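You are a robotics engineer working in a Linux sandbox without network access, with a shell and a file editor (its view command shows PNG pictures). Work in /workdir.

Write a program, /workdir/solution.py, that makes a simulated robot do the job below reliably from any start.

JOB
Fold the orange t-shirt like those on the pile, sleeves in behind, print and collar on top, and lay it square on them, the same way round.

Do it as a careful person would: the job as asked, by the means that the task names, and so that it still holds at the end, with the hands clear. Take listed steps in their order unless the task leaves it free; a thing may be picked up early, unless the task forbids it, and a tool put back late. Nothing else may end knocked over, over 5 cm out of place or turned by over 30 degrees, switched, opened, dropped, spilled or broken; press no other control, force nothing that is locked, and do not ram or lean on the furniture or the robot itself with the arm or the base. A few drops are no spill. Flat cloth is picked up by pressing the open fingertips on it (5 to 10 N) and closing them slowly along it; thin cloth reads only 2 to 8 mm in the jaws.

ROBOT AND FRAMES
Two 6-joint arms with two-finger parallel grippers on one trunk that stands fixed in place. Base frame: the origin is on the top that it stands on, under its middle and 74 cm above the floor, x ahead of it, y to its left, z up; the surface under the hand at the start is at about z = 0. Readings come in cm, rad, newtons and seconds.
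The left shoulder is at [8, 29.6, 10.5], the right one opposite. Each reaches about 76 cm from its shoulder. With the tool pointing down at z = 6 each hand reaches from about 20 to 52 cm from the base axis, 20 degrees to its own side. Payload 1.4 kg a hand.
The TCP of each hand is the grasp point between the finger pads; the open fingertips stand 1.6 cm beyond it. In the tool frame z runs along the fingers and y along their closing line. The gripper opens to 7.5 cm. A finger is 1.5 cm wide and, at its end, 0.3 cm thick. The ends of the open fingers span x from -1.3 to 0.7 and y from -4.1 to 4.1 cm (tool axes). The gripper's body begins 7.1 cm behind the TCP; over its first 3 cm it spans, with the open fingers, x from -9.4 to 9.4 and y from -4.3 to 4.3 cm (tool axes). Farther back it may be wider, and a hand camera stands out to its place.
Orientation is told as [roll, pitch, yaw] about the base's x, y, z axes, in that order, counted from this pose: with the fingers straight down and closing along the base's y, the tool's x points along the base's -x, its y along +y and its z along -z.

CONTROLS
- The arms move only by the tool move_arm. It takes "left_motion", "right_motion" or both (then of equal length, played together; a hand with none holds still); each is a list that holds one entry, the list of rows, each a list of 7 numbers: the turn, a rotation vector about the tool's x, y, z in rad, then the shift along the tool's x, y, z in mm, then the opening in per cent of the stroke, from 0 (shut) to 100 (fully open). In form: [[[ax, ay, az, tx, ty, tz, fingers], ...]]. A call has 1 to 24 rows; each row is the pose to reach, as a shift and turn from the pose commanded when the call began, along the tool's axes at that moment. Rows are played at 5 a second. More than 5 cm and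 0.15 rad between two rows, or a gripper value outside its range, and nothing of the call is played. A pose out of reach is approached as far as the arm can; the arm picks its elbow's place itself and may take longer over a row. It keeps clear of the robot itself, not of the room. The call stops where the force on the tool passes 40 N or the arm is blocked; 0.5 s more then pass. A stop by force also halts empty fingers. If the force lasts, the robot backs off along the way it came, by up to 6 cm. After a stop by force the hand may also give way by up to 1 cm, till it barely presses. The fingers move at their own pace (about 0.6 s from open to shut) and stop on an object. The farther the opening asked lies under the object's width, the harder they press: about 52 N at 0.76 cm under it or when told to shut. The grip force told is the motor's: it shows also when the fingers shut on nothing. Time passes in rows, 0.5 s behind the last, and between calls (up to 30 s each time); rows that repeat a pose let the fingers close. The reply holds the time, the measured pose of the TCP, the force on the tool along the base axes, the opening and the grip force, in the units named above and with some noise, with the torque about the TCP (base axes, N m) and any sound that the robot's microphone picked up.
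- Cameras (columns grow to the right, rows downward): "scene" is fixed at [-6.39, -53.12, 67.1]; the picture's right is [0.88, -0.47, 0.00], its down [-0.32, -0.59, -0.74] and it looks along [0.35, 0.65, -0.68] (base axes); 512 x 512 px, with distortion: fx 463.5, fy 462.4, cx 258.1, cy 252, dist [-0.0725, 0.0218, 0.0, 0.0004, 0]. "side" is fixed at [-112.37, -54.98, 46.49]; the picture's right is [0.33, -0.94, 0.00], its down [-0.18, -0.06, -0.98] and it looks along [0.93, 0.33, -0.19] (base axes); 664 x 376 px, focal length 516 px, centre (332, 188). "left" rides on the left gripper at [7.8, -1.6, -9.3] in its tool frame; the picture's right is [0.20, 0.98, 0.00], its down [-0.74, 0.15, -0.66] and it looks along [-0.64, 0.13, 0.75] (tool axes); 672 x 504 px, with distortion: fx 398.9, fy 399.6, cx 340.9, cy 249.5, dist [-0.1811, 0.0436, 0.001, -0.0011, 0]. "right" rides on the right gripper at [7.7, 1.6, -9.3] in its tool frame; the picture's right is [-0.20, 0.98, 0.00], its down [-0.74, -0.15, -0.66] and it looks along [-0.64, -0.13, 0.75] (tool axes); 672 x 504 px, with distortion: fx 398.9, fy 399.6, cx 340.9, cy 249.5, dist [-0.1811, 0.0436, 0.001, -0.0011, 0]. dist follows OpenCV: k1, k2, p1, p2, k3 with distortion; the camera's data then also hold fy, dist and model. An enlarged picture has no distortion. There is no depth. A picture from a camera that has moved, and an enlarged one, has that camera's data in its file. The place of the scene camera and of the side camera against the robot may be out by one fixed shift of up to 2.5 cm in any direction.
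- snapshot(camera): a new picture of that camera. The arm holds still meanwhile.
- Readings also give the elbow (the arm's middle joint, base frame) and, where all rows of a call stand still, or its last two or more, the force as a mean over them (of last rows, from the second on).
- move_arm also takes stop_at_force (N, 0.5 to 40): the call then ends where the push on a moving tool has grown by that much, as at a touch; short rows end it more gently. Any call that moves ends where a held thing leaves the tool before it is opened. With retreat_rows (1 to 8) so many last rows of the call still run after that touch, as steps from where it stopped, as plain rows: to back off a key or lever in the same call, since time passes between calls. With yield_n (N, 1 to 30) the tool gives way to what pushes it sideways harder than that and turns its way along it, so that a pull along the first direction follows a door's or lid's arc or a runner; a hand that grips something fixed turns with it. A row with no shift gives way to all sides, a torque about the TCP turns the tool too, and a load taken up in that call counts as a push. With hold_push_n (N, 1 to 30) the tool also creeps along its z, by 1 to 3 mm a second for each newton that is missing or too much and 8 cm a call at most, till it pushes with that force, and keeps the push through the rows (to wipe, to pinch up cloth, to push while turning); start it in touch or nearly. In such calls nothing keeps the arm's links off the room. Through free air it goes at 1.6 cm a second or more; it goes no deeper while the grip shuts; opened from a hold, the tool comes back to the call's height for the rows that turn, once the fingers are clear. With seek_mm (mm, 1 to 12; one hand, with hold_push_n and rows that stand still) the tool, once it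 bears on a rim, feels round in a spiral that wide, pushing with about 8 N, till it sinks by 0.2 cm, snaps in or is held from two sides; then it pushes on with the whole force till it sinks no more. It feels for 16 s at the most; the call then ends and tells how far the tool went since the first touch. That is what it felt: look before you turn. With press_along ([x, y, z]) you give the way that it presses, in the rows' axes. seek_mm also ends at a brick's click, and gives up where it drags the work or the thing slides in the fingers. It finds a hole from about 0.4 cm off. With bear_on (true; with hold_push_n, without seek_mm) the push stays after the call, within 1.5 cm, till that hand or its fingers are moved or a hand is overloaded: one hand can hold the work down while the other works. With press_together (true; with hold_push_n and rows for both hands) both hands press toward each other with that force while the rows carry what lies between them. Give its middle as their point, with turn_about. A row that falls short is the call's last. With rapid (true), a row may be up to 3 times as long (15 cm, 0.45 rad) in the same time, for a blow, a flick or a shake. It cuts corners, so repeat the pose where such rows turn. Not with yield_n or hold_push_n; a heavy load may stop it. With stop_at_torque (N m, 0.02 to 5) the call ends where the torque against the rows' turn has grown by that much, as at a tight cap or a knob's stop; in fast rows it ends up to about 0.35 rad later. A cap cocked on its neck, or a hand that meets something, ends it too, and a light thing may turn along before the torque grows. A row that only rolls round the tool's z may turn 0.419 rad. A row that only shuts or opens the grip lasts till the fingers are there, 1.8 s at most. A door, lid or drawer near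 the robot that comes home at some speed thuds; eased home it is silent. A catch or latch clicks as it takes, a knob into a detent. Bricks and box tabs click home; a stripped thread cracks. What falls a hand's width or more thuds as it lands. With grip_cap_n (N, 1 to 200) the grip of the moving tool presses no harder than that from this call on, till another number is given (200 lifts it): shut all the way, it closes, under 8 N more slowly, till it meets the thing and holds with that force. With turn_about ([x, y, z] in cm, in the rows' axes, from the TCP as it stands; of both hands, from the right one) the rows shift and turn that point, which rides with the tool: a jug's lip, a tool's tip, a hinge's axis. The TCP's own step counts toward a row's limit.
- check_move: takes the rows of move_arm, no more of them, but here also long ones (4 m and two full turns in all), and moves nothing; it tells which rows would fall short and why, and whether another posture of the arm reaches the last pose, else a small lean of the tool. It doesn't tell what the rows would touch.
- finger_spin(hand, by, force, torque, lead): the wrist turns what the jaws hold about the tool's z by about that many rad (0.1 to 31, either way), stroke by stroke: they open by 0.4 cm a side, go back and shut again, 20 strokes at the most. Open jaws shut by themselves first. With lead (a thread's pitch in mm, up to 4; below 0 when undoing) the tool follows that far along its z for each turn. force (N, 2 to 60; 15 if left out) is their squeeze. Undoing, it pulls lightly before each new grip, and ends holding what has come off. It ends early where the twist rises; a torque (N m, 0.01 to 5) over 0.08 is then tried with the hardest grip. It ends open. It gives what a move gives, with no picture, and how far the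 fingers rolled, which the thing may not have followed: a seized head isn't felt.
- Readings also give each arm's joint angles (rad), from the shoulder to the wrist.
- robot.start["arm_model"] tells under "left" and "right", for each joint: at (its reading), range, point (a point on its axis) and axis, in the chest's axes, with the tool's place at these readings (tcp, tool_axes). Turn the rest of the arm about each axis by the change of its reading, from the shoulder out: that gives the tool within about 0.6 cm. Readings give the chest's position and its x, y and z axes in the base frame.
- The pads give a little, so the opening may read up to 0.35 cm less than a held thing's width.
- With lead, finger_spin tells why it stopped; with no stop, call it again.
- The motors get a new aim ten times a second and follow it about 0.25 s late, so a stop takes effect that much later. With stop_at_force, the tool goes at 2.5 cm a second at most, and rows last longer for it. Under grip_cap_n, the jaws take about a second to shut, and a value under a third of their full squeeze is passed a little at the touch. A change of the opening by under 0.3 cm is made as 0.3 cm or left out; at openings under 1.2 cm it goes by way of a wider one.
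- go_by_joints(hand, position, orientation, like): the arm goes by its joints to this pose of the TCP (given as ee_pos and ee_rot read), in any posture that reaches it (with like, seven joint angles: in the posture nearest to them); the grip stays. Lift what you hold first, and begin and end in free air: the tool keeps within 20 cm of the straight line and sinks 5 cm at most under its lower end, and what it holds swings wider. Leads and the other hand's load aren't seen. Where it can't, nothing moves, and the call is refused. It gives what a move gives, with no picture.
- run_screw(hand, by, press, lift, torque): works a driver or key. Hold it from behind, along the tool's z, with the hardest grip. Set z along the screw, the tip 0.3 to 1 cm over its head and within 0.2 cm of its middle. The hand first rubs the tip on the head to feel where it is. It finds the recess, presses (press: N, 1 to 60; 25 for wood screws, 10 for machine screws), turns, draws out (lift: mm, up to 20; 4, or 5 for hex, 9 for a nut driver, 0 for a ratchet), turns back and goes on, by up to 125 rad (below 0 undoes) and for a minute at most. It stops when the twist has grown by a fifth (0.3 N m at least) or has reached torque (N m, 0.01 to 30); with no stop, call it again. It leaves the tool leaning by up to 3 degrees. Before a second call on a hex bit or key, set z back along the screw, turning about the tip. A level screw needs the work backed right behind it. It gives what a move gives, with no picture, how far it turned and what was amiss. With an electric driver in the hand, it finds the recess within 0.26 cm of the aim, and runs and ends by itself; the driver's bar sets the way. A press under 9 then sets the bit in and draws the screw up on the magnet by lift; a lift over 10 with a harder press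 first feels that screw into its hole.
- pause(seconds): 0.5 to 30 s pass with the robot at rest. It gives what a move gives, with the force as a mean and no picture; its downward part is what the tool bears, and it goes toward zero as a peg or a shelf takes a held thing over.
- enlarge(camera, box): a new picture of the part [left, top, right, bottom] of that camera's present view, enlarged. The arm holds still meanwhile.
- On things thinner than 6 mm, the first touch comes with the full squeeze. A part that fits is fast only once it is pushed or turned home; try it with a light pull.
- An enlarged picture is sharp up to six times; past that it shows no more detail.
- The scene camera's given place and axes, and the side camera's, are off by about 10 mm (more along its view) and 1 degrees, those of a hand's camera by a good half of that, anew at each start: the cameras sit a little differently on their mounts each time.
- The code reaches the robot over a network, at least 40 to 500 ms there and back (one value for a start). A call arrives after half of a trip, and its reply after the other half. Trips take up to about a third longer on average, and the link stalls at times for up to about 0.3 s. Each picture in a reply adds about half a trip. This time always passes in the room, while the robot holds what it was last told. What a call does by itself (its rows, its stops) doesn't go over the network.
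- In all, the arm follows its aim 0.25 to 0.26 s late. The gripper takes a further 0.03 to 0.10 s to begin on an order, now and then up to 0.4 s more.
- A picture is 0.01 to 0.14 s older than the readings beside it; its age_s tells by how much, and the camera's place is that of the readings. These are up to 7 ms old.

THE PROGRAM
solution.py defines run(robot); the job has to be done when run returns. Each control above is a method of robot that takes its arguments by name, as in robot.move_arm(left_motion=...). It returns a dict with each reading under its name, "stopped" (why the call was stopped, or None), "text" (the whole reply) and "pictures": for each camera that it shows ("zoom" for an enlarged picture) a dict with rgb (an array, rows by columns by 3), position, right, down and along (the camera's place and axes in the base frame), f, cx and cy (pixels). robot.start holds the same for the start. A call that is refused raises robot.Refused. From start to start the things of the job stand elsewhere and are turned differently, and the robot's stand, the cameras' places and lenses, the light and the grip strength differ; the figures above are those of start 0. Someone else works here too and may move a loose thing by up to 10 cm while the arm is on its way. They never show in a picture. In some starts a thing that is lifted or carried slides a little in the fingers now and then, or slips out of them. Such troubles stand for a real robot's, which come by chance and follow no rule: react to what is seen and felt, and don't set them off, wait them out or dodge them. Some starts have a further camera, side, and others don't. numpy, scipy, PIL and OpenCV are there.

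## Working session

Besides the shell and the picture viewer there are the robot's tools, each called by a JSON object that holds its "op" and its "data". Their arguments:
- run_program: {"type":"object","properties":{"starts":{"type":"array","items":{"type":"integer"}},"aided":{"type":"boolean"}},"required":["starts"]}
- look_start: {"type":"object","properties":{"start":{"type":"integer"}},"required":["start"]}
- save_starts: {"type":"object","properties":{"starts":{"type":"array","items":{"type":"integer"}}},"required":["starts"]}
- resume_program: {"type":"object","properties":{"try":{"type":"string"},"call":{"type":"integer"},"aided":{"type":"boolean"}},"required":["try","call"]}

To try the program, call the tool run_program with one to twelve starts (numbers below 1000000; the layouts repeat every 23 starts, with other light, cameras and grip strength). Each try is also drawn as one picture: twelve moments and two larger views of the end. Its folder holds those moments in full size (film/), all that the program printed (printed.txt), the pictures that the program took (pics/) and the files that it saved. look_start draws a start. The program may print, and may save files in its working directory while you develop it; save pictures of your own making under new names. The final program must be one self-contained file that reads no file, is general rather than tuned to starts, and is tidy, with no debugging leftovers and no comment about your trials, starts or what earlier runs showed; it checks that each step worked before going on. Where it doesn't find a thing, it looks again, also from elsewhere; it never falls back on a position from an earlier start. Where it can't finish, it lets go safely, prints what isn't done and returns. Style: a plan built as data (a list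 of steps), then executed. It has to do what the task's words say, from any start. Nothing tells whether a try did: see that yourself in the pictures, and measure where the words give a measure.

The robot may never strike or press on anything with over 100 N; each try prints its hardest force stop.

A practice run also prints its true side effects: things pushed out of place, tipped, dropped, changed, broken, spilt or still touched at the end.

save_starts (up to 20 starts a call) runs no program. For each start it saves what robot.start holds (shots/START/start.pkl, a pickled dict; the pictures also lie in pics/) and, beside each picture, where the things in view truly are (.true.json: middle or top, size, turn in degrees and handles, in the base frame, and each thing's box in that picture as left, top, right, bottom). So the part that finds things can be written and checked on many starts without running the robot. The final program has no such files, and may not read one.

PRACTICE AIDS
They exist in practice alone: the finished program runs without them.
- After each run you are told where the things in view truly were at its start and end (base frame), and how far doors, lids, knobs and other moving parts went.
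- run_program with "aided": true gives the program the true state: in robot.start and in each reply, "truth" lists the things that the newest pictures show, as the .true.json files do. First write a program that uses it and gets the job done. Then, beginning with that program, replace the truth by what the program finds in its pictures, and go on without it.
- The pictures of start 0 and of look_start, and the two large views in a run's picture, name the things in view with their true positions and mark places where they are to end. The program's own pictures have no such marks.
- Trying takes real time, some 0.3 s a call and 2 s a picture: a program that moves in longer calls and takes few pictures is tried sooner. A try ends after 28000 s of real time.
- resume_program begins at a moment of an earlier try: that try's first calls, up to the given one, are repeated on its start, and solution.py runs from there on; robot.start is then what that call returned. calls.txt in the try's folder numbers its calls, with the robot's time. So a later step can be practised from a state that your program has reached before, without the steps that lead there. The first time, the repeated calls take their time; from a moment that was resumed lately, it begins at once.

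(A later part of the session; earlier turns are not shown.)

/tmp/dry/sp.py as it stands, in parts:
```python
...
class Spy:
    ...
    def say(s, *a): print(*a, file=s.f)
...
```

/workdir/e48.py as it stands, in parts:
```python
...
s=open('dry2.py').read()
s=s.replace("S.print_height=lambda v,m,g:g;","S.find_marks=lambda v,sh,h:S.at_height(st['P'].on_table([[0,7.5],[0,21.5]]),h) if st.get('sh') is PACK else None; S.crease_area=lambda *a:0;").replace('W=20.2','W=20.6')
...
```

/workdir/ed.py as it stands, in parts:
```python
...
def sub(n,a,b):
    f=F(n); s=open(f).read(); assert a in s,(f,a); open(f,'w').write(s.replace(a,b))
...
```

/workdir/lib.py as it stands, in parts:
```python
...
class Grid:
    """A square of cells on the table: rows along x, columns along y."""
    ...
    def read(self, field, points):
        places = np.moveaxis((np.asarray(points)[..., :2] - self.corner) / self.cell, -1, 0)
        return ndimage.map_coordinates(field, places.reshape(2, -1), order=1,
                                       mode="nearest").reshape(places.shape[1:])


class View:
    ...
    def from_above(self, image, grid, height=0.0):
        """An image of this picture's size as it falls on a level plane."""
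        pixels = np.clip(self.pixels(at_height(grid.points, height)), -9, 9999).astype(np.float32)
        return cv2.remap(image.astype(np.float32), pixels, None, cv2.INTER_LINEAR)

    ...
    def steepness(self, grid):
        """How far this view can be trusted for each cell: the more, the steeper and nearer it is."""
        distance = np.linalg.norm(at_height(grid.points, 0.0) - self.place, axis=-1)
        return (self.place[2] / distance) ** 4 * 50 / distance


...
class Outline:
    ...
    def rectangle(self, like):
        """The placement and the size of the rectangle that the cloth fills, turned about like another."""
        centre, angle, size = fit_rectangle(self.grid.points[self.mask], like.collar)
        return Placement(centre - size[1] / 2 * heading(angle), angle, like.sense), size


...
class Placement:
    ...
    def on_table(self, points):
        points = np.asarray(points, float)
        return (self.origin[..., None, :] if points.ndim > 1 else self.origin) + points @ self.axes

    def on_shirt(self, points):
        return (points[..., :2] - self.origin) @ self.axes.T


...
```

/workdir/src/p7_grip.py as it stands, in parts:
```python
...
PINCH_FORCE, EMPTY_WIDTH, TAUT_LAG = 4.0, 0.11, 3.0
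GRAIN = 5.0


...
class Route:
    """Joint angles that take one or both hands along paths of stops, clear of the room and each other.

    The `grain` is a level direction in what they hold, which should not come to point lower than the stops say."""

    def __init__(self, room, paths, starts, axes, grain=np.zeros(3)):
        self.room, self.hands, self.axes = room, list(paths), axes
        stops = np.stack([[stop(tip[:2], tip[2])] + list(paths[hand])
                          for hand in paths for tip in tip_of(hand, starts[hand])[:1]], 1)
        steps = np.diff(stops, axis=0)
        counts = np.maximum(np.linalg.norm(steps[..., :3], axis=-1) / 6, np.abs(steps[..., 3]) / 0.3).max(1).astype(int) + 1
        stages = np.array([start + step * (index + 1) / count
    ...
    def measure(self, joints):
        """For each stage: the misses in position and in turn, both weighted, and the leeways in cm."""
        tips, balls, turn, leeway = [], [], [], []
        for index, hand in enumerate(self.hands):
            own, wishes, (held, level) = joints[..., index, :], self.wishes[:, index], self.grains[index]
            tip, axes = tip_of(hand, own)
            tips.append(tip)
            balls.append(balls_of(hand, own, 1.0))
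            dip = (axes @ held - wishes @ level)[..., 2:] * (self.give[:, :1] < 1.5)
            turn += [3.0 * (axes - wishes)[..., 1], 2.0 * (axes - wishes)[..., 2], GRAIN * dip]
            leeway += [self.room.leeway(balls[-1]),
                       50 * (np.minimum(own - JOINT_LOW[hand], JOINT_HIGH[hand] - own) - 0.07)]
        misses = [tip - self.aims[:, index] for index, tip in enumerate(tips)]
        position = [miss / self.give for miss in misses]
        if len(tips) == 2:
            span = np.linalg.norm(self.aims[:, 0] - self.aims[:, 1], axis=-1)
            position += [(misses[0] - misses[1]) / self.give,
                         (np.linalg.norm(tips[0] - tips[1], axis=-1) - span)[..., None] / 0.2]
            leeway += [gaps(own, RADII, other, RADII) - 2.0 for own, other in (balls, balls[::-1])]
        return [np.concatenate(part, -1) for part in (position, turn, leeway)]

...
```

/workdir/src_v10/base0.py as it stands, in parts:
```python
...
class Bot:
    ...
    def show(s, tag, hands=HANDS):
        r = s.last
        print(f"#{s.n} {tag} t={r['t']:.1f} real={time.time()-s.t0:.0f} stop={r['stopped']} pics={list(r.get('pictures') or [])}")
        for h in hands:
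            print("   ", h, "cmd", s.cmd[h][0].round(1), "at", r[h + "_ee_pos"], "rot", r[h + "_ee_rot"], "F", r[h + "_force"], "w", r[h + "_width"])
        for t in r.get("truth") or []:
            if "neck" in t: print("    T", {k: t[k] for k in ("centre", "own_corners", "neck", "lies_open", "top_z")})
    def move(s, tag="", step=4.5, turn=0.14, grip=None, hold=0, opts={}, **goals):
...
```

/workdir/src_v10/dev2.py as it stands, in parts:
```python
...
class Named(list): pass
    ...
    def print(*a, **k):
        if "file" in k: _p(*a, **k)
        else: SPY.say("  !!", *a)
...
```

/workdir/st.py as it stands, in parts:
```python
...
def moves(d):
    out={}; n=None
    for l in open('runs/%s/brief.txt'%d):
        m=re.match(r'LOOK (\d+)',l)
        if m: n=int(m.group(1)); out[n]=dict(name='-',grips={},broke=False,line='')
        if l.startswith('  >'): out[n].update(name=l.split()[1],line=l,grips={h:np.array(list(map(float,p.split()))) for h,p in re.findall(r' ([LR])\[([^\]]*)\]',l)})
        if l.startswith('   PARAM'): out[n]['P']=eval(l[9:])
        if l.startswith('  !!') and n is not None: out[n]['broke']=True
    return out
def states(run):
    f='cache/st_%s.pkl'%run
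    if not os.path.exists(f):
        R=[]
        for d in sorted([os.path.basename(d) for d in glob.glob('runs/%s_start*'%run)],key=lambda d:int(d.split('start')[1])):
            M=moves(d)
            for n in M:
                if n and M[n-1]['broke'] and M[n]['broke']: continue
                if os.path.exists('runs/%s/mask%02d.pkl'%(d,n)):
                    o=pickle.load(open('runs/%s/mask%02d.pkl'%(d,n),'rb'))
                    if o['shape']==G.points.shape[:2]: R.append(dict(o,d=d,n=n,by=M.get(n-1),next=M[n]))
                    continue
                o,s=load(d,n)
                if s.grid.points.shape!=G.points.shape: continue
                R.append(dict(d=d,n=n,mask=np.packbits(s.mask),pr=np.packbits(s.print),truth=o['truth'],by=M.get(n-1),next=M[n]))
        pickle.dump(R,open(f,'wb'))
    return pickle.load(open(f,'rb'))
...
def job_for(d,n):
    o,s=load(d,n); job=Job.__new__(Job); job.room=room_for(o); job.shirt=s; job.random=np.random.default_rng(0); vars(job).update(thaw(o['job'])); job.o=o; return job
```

```bash
cd /workdir; export OMP_NUM_THREADS=1; python - <<'EOF'
from ed import *
sub('p7','GRAIN * dip','4.0 * dip'); sub('p7','\nGRAIN = 5.0','')
sub('p7','which should not come to point lower than the stops say."""','which should not tip more than the stops say."""')
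EOF
./build.sh; cat src/p5_eyes.py
```

```text
def cloth_map(views, grid, height, pile=None):
    """How surely each cell is cloth (0 to 1), leaving out a pile, and which cells any of the views shows."""
    cloth, seen = np.zeros((2,) + grid.points.shape[:2])
    for view in views:
        weight = view.steepness(grid) * (view.from_above(shrunk(view.clear, 2), grid, height) > 0.99)
        share = view.from_above(view.cloth, grid, height)
        if pile:
            passing = grid.points + (view.place[:2] - grid.points) * (pile.top - height) / (view.place[2] - height)
            beside = pile.distance(grid.points) > 1.2
            weight, share = weight * ~(beside & (share > 0.5) & (pile.distance(passing) < 1.2)), share * beside
        cloth += weight * share
        seen += weight
    return cloth / np.maximum(seen, 1e-9), seen > 0.03


def fit_rectangle(points, about):
    """The middle, the bearing (near a given one), and the width and length of a rectangle full of points."""
    angles = about + np.radians(np.arange(-45, 45, 0.5))
    axes = heading(np.stack([angles - np.pi / 2, angles], 1))
    low, high = np.percentile(axes @ points[::1 + len(points) // 4000].T, [2, 98], axis=-1)
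    best = (high - low).prod(1).argmin()
    return (low + high)[best] / 2 @ axes[best], angles[best], (high - low)[best] / 0.96


FOLDED_THICKNESS = 2.0


class Pile:
    """The folded shirts: their middle, the bearing of their collars, their size and height."""

    def __init__(self, centre, collar, size, top):
        self.centre, self.collar, self.size, self.top = centre, collar, size, top
        self.axes = heading(np.array([collar - np.pi / 2, collar]))

    def distance(self, points):
        beyond = np.abs((points - self.centre) @ self.axes.T) - self.size / 2
        return np.linalg.norm(np.maximum(beyond, 0), axis=-1) + np.minimum(beyond.max(-1), 0)


def find_pile(views, grid, top=4.0, other=None):
    """The rectangle of cloth that bears the round print, which lies toward its folded end."""
    cloth, seen = cloth_map(views, grid, top - 1.0, other)
    solid = ndimage.binary_fill_holes(shrunk(grown(cloth > 0.5, 1.5 / grid.cell), 1.5 / grid.cell))
    for core in blobs(shrunk(solid, 6 / grid.cell), 20 / grid.cell ** 2):
        mask = solid & grown(core, 8 / grid.cell)
        centre, angle, size = fit_rectangle(grid.points[mask], 0.0)
        if mask.sum() * grid.cell ** 2 < 0.88 * size.prod() or seen[grown(mask, 1 / grid.cell) & ~mask].mean() < 0.85:
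            continue
        emblem = find_emblem(views, centre, 7.0, top)
        if emblem is not None:
            turns = angle + np.arange(4) * np.pi / 2
            quarter = (heading(turns) @ (emblem[:2] - centre)).argmin()
            return Pile(centre, wrap(turns[quarter]), size[::-1] if quarter % 2 else size,
                        FOLDED_THICKNESS * max(round(emblem[2] / FOLDED_THICKNESS), 2))
    return None


def has_moved(pile, views):
    """Whether the views show bare table where the pile's border was."""
    grid = Grid(pile.centre, 17, 0.5)
    cloth, seen = cloth_map(views, grid, pile.top - 1.0)
    return (seen & (cloth < 0.5) & (np.abs(pile.distance(grid.points) + 2.0) < 0.5)).sum() * grid.cell ** 2 > 9.0


def locate(views, scores, least, grid, height):
    """The point in space, near some height, where the views score best; None if they all score too little."""
    def peak(score):
        return grid.points[blobs(score > 0.95 * score.max(), 1)[0]].mean(0)

    if np.max(scores) <= least:
        return None
    near = np.linalg.norm(grid.points - peak(max(scores, key=np.max)), axis=-1) < 3.0
    rows, sides = [0.45 * UP], [0.45 * height]
    for view, score in zip(views, near * scores):
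        if score.max() > least:
            spot = peak(score)
            slope = (view.place[:2] - spot) / (view.place[2] - height)
            weight = min(2 * score.max() / least - 1.9, 1) / (1 + 2 * slope @ slope)
            rows += list(weight * np.c_[np.eye(2), -slope])
            sides += list(weight * (spot - slope * height))
    return np.linalg.lstsq(rows, sides, rcond=None)[0]


def offsets(radius, cell):
    return Grid((0, 0), (int(radius / cell) + 0.5) * cell, cell).points + cell / 2


def mean_under(kernel, values, seen):
    """The mean of the values that are seen under a kernel around each cell; it fades where little is seen."""
    kernel = kernel / kernel.sum()
    return cv2.filter2D(values * seen, -1, kernel) / np.maximum(cv2.filter2D(seen, -1, kernel), 0.65)


def find_emblem(views, near, radius, height):
    """The middle of the round white print."""
    grid, scores = Grid(near, radius + 6, 0.25), []
    distance = np.linalg.norm(offsets(5.5, grid.cell), axis=-1)
    for view in views:
        cloth = [view.from_above(mask, grid, height) for mask in (view.cloth, view.clear)]
        scores.append(mean_under(np.abs(distance - 4.9) < 0.6, *cloth) + mean_under(distance < 3.6, 1 - cloth[0], cloth[1]) - 1)
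    return locate(views, (np.linalg.norm(grid.points - near, axis=-1) < radius) * scores, 0.55, grid, height)


def find_collar(views, emblem, way):
    """The middle of the arc that the collar's seam forms, in about some direction from the emblem."""
    grid, height, scores = Grid(emblem[:2] + 12 * way, 12, 0.125), emblem[2] - 1.0, []
    around, out = offsets(8.0, grid.cell), grid.points - emblem[:2]
    distance = np.linalg.norm(around, axis=-1)
    seam, chest = ((np.abs(distance - radius) < width) & (around @ way < -0.3 * distance)
                   for radius, width in ((5.7, 0.15), (7.1, 0.4)))
    for view in views:
        lines = cv2.dilate(np.clip(view.shading(grid, height, 0.7) / 0.1 - 0.3, 0, 1), disc(3))
        seen = view.from_above(view.clear, grid, height)
        scores.append(mean_under(seam, lines, seen) - 0.7 * mean_under(chest, lines, seen))
    allowed = (np.abs(np.linalg.norm(out, axis=-1) - 13.6) < 1.8) & (np.abs(cross(out, way)) < 6)
    return locate(views, allowed * scores, 0.4, grid, height)


def find_marks(views, shape, height):
    """The emblem and the collar of a packet that lies about on some axes, if both show."""
    emblem = find_emblem(views, shape.on_table([0, 7.0]), 7.0, height)
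    collar = None if emblem is None else find_collar(views, emblem, shape.axes[1])
    return None if collar is None else np.array([emblem, collar])


def crease_area(views, shape, size, collar):
    """How many square cm of deep creases there are on a packet, away from its rim and its collar."""
    grid = Grid(shape.on_table([0, size[1] / 2]), 16, 0.125)
    inner = ((np.abs(shape.on_shirt(grid.points) - [0, size[1] / 2 + 0.5]) < size / 2 - [2.0, 3.0]).all(-1)
             & (np.linalg.norm(grid.points - collar[:2], axis=-1) > 6.5))
    return max((inner & (view.shading(grid, collar[2], 1.25) > 0.3)).sum() for view in views) * grid.cell ** 2


class Outline:
    """The loose shirt as seen from above."""

    def __init__(self, views, grid, pile, height=0.4):
        self.views, self.grid, self.height = views, grid, height
        cloth, seen = cloth_map(views, grid, height, pile)
        nearest = ndimage.distance_transform_edt(~seen, return_indices=True)
        cloth = (cloth[tuple(nearest[1])] > 0.5) & (nearest[0] * grid.cell < 6)
        parts = blobs(ndimage.binary_fill_holes(grown(shrunk(cloth, 1), 1)), 150 / grid.cell ** 2)
        if not parts:
            raise Failure("the shirt is not to be seen")
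        self.mask = parts[0]
        self.print = self.mask & seen & ~cloth
        self.print_area = self.print.sum() * grid.cell ** 2
        self.area, self.centre = self.mask.sum() * grid.cell ** 2, grid.points[self.mask].mean(0)
        self.depth = grid.cell * (ndimage.distance_transform_edt(self.mask)
                                  - ndimage.distance_transform_edt(~self.mask))
        self.outward = -unit(np.stack(np.gradient(ndimage.gaussian_filter(self.depth, 0.6 / grid.cell)), -1) + 1e-9)
        rim = max(cv2.findContours(self.mask.astype(np.uint8), cv2.RETR_EXTERNAL, cv2.CHAIN_APPROX_NONE)[0], key=len)
        self.rim = grid.points[rim[:, 0, 1], rim[:, 0, 0]]
        shown = shrunk(seen, 2)[rim[:, 0, 1], rim[:, 0, 0]]
        self.unseen, self.free_rim = self.rim[~shown], self.rim[shown & (not pile or pile.distance(self.rim) > 2.5)]

    def nearest(self, point):
        return self.rim[np.linalg.norm(self.rim - point, axis=1).argmin()]

    def tip(self, near, way):
        """The point of the rim near a place that stands out farthest in a direction."""
        return self.rim[((self.rim - near) @ unit(way) - 0.06 * ((self.rim - near) ** 2).sum(1)).argmax()]

    def inward(self, point, radius=5.0):
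        """The way from a point of the rim into the cloth."""
        points = self.grid.points[self.mask]
        distance = np.linalg.norm(points - point, axis=1)
        return unit(points[distance < distance.min() + radius].mean(0) - point)

    def rim_at(self, heights):
        """The rim as it would be if it lay at other heights."""
        place = np.mean([view.place for view in self.views], 0)
        return self.rim + np.multiply.outer((np.array(heights) - self.height) / (place[2] - self.height), place[:2] - self.rim)

    def corners(self):
        """The places where the rim stands out, as (angle by which it turns there, point), the sharpest first."""
        tips, corners = self.rim[(self.rim @ heading(np.radians(np.arange(0, 360, 3))).T).argmax(0)], []
        while len(tips):
            near = np.linalg.norm(tips[:, None] - tips, axis=-1) < 4.0
            group = near[near.sum(1).argmax()]
            corners.append((np.radians(3) * group.sum(), self.nearest(tips[group].mean(0))))
            tips = tips[~group]
        return corners

    def rectangle(self, like):
        """The placement and the size of the rectangle that the cloth fills, turned about like another."""
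        centre, angle, size = fit_rectangle(self.grid.points[self.mask], like.collar)
        return Placement(centre - size[1] / 2 * heading(angle), angle, like.sense), size


def ring(centre, radius):
    around = heading(np.arange(12) * np.pi / 6)
    return centre + radius * np.concatenate([around, 0.5 * around[::2]])


STATION_LIMITS = np.array([[-2.45, -0.7, 0.6, 0.0, -1.2, -1.95], [2.45, 1.0, 2.4, 1.44, 1.2, 1.95]])


class Eyes:
    """Points the hands' cameras and takes pictures."""

    def __init__(self, robot, arms):
        self.robot, self.arms = robot, arms
        self.mount, self.stations = {}, {}
        self.mount_error = dict.fromkeys(HANDS, np.zeros(6))
        for hand in HANDS:
            view = View(robot.start["pictures"][hand], hand, None)
            position, axes = arms.read_pose(hand)
            self.mount[hand] = axes.T @ (view.place - position), axes.T @ view.frame
            joints = arms.random.uniform(*STATION_LIMITS, (90000, 6))
            place, frame = self.camera_at(hand, joints)
            good = (SIDE[hand] * joints[:, 0] > -1.45) & (frame[:, 2, 2] < -0.6) & (pose_of(hand, joints)[0][:, 2] > 15)
            self.stations[hand] = joints[good], place[good], frame[good]

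    def camera_at(self, hand, joints):
        position, axes = pose_of(hand, joints)
        error = self.mount_error[hand]
        return (position + axes @ (self.mount[hand][0] + error[:3]),
                axes @ Rotation.from_rotvec(error[3:]).as_matrix() @ self.mount[hand][1])

    def take(self, cameras):
        """Views from cameras, once the arms have come to rest."""
        self.arms.reading = self.robot.pause(seconds=0.6)
        return [self.view_from(camera) for camera in cameras]

    def view_from(self, camera):
        joints = {hand: self.arms.measured_joints(hand) for hand in HANDS}
        view = View(self.robot.snapshot(camera=camera)["pictures"][camera], camera, joints)
        if camera in HANDS:
            axes = view.frame @ self.mount[camera][1].T
            joints[camera] = (joints_for(camera, view.place - axes @ self.mount[camera][0], axes)[0]
                              + self.arms.misread[camera])
            view.place, view.frame = self.camera_at(camera, joints[camera])
        own = {hand: len(HAND_BALLS) if hand == camera else 0 for hand in HANDS}
        view.sort_pixels(np.concatenate([balls_of(hand, joints[hand])[own[hand]:] for hand in HANDS] + [TRUNK_BALLS[:, :3]]),
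                         np.concatenate([RADII[own[hand]:] + 1.0 for hand in HANDS] + [TRUNK_BALLS[:, 3]]))
        return view

    def correct(self, errors, views):
        """Allow for the errors that were found, from now on and in views taken before."""
        for hand, error in errors.items():
            self.arms.misread[hand] = self.arms.misread[hand] + error[:6]
            self.arms.joints[hand] = self.arms.joints[hand] + error[:6]
            self.mount_error[hand] = self.mount_error[hand] + error[6:]
            for view in views:
                view.joints[hand] = view.joints[hand] + error[:6]
                if view.camera == hand:
                    view.place, view.frame = self.camera_at(hand, view.joints[hand])

    def viewpoints(self, hand, points, distance, weights=None, other=None, refine=()):
        """Joint angles from which a camera sees points steeply and past the robot, the best first.

        With them come their costs and the points that are hidden from each."""
        points = np.pad(points, ((0, 0), (0, 3 - points.shape[1])))

        def aiming(joints, place, frame):
            toward = np.average(points, 0, weights) - place
            ray = unit(toward)
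            return (4.0 * (1 + ray[:, 2]) + 2.0 * (np.linalg.norm(toward, axis=1) / distance - 1) ** 2
                    + 0.05 * np.linalg.norm((joints - self.arms.joints[hand]) * TRAVEL_WEIGHTS, axis=1)
                    + 9.0 * (((ray * frame[:, :, 2]).sum(1) < 0.85) | (SIDE[hand] * joints[:, 0] < -1.45)))

        def rate(joints):
            place, frame = self.camera_at(hand, joints)
            cost, balls = aiming(joints, place, frame), balls_of(hand, joints)
            seen = (points - place[:, None]) @ frame
            seen = seen[..., :2] / np.maximum(seen[..., 2:], 1e-3)
            hidden = (inside(gripper_outline(hand), seen) | (np.abs(seen) > [0.88, 0.62]).any(-1)
                      | shaded(place, points, balls[:, -8:], RADII[-8:])
                      | shaded(place, points, TRUNK_BALLS[:, :3], TRUNK_BALLS[:, 3] - 1.5))
            if other is not None:
                others = balls_of(OTHER[hand], other)
                hidden |= shaded(place, points, others, RADII)
                cost += (np.maximum(5.0 - gap(balls, RADII, others, RADII), 0)
                         + 3.0 * shaded(self.camera_at(OTHER[hand], other)[0], points, balls, RADII).mean(1))
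            return joints, cost + 3.0 * np.average(hidden, 1, weights) + self.arms.room.crowding(balls, 10.0, 2.5), hidden

        rated = rate(self.stations[hand][0][np.argsort(aiming(*self.stations[hand]))[:1200]])
        for spread in refine:
            more = self.arms.random.normal(np.repeat(rated[0][np.argsort(rated[1])[:80]], 12, 0), spread)
            rated = [np.concatenate(pair) for pair in zip(rated, rate(np.clip(more, *STATION_LIMITS)))]
        return [values[np.argsort(rated[1])] for values in rated]

    def visit(self, hand, joints, points):
        """Take a picture from joint angles, with the other arm out of the way."""
        parked = self.arms.parking(OTHER[hand], np.concatenate([balls_of(hand, joints), at_height(points, 15.0)]),
                                   np.concatenate([RADII, np.full(len(points), -4.0)]))
        self.arms.travel({hand: joints, OTHER[hand]: parked}, dict.fromkeys(HANDS, STROKE))
        return self.take([hand])[0]

    def look_around(self, hand, points, count, distance, variety=2.0, refine=()):
        """Pictures of the same points from postures that differ from each other."""
        joints, cost, hidden = self.viewpoints(hand, points, distance, refine=refine)
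        picks = [0]
        while len(picks) < count + 4:
            apart = np.linalg.norm((joints[:, None] - joints[picks]) * [1, 1.5, 1.5, 1, 1.5, 0.8], axis=-1).min(1)
            hidden_again = (hidden * hidden[picks].mean(0)).mean(1)
            picks.append((cost + 8.0 * hidden_again - np.minimum(apart, variety) + 9 * (apart == 0)).argmin())
        views, chosen, spare = [], list(joints[picks[:count]]), list(joints[picks[count:]])
        while chosen:
            chosen.sort(key=lambda posture: -np.linalg.norm(posture - self.arms.joints[hand]))
            try:
                views.append(self.visit(hand, chosen.pop(), points))
            except Failure:
                if not spare:
                    raise
                chosen.append(spare.pop(0))
        return views

    def close_ups(self, folded):
        """Pictures from right above folded cloth, given as a pile."""
        spots = offsets(0.62, 0.15).reshape(-1, 2)
        points = at_height(folded.centre + spots * folded.size @ folded.axes, folded.top)
        return self.look_around(nearest_hand(folded.centre), points, 3, 46.0, 0.7, (0.25, 0.15, 0.1))

    def overlook(self, points):
        """Pictures from both hands that show points between them."""
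        def plan(hand, chance):
            joints, cost, hidden = self.viewpoints(hand, points, 50.0)
            apart = np.linalg.norm(balls_of(hand, joints)[..., :2] - ARM_BASE[OTHER[hand]], axis=-1).min(1)
            first = (cost - 0.03 * apart + chance * self.arms.random.random(len(cost))).argmin()
            second, more, _ = self.viewpoints(OTHER[hand], points, 50.0, 0.15 + hidden[first], joints[first])
            return cost[first] + more[0], {hand: joints[first], OTHER[hand]: second[0]}

        for chance in (0.0, 3.0, 10.0):
            with contextlib.suppress(Failure):
                self.arms.travel(min((plan(hand, chance) for hand in HANDS), key=lambda plan: plan[0])[1],
                                 dict.fromkeys(HANDS, STROKE))
                return self.take(HANDS)
        raise Failure("the cameras cannot be brought over the table")

    def outline(self, expected, height=0.4):
        """Look at the shirt, expected around some points, till all its rim has been seen."""
        views = []
        for _ in range(3):
            views += self.overlook(expected[::1 + len(expected) // 40])
            shirt = Outline(views, Grid((28, 0), 58, 0.25), self.arms.room.pile, height)
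            if len(shirt.unseen) < 12:
                break
            expected = shirt.unseen[::len(shirt.unseen) // 10]
            expected = np.concatenate([expected + step for step in 3.0 * heading(np.arange(3) * 2.1)])
        return shirt


def shaded(place, points, balls, radii):
    """Which points lie behind balls, seen from a place; either may come as many at once."""
    rays, toward = unit(points - place[..., None, :]), balls - place[..., None, :]
    reach = np.sqrt(np.maximum((toward ** 2).sum(-1) - (radii + 1.5) ** 2, 1.0))
    return (rays @ np.swapaxes(toward, -1, -2) > reach[..., None, :]).any(-1)


def nearest_hand(point):
    return min(HANDS, key=lambda hand: np.linalg.norm(point - ARM_BASE[hand]))


def survey(arms, eyes):
    """Find the wall, the table's edges, the errors of the readings, the pile and the shirt."""
    room, grid = arms.room, Grid((15, -5), 75, 0.5)

    def measure_room(margin):
        walls, room.edges = find_table(views)
        room.walls = [(normal, offset - margin) for normal, offset in walls]

    def cloth_patches():
        cloth = cloth_map(views, grid, 3.0)[0] > 0.5
        return [grid.points[part] for part in blobs(cloth & (room.clearance(grid.points) > 0), 40 / grid.cell ** 2)]

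    views = eyes.take(("scene",) + HANDS)
    for roll in (-0.6, 0.6):
        arms.play({hand: [np.array([arms.joints[hand][0], -0.35, 1.6, 1.4, 0.0, roll])] for hand in HANDS})
        views += eyes.take(HANDS)
    measure_room(4.0)
    views += eyes.overlook(ring(np.array([20.0, 0.0]), 26.0))
    measure_room(4.0)
    patches = cloth_patches()
    if not patches:
        raise Failure("there is no shirt on the table")
    middle = min((patch.mean(0) for patch in patches), key=lambda point: np.linalg.norm(point - [15, 0]))
    for distance in (38.0, 44.0, 33.0):
        sample = [view for hand in HANDS for view in eyes.look_around(hand, ring(middle, 12.0), 7, distance)]
        errors, misfit = find_errors(sample)
        if misfit < 4.0:
            break
    else:
        raise Failure("the cameras' pictures do not agree")
    views = views[1:] + sample
    eyes.correct(errors, views)
    spots = [middle + [20, 0]] + [base + 30 * way for base in ARM_BASE.values() for way in heading(np.arange(8) * np.pi / 4)]
    while not room.pile:
        measure_room(0.0)
        cloth, seen = cloth_map(views, grid, 3.0)
        wanted = (room.clearance(grid.points) > 3) * (~seen + 3.0 * (cloth > 0.5) * (np.linalg.norm(grid.points - middle, axis=-1) > 18))
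        spots.sort(key=lambda spot: wanted[np.linalg.norm(grid.points - spot, axis=-1) < 18].sum())
        if not spots:
            raise Failure("there is no pile of folded shirts")
        spot = spots.pop()
        near = np.linalg.norm(grid.points - spot, axis=-1) < 25
        spot = np.average(grid.points[near], 0, wanted[near] + 1e-6)
        views += eyes.look_around(nearest_hand(spot), ring(spot, 18.0), 2, 46.0)
        room.pile = find_pile(views, grid)
    measure_room(0.0)
    return middle
```

```bash
cd /workdir; export OMP_NUM_THREADS=1; cat > w13.py <<'EOF'
from st import *
import sys
R=[]
for run in sys.argv[1:]:
  for d in sorted(os.path.basename(d) for d in glob.glob('runs/%s_start*'%run)):
    txt=open('runs/%s/brief.txt'%d).read()
    for blk in txt.split('LOOK ')[1:]:
        if 'ok is_packet' not in blk: continue
        n=int(blk.split()[0]); job=job_for(d,n); s=job.shirt
        sh,size=s.rectangle(job.shape); out,up=sh.on_shirt(s.free_rim).T; mid=np.abs(up-size[1]/2)<size[1]/2-3
        pr=[side.max()-np.median(side[mid&(side>5)]) for side in (out,-out)]
        t=job.o['truth']; sl=sh.on_shirt(np.array(t['own_corners']))[:,0]
        g=Grid(sh.on_table([0,size[1]/2]),16,0.16); acc=0; ws=1e-9
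        loc=np.stack(np.meshgrid(np.linspace(15,-15,160),np.linspace(27,-3,160)),-1); g.points=sh.on_table(loc.reshape(-1,2)).reshape(160,160,2)
        for v in s.views:
            w=(v.steepness(g)**6*(v.from_above(v.clear,g,2.0)>0.99))[...,None]; acc=acc+w*v.from_above(v.rgb,g,2.0); ws=ws+w
        im=np.ascontiguousarray((acc/ws)[...,::-1].astype(np.uint8))
        cv2.putText(im,'%s:%d %.1f %.1f'%(d.split('start')[1],n,*pr),(2,10),0,0.4,(0,255,0),1); cv2.putText(im,'%.1fx%.1f z%.1f'%(*size,t['top_z']),(2,156),0,0.4,(0,255,0),1)
        R.append((max(pr),im))
R.sort(key=lambda r:r[0]); print(np.array([r[0] for r in R]))
ims=[r[1] for r in R][-32:]
while len(ims)%8: ims.append(0*ims[0])
cv2.imwrite('v/m.png',np.vstack([np.hstack(ims[i:i+8]) for i in range(0,len(ims),8)]))
EOF
rm -f v/m.png; timeout 400 python w13.py 042 043
```

```text
[0.4 0.4 0.4 0.4 0.4 0.4 0.4 0.5 0.5 0.5 0.5 0.5 0.5 0.5 0.6 0.6 0.6 0.6 0.6 0.6 0.7 0.7 0.7 0.9 0.9 1.3 1.3 1.4 1.4 1.5 1.6 1.7 1.7]
```

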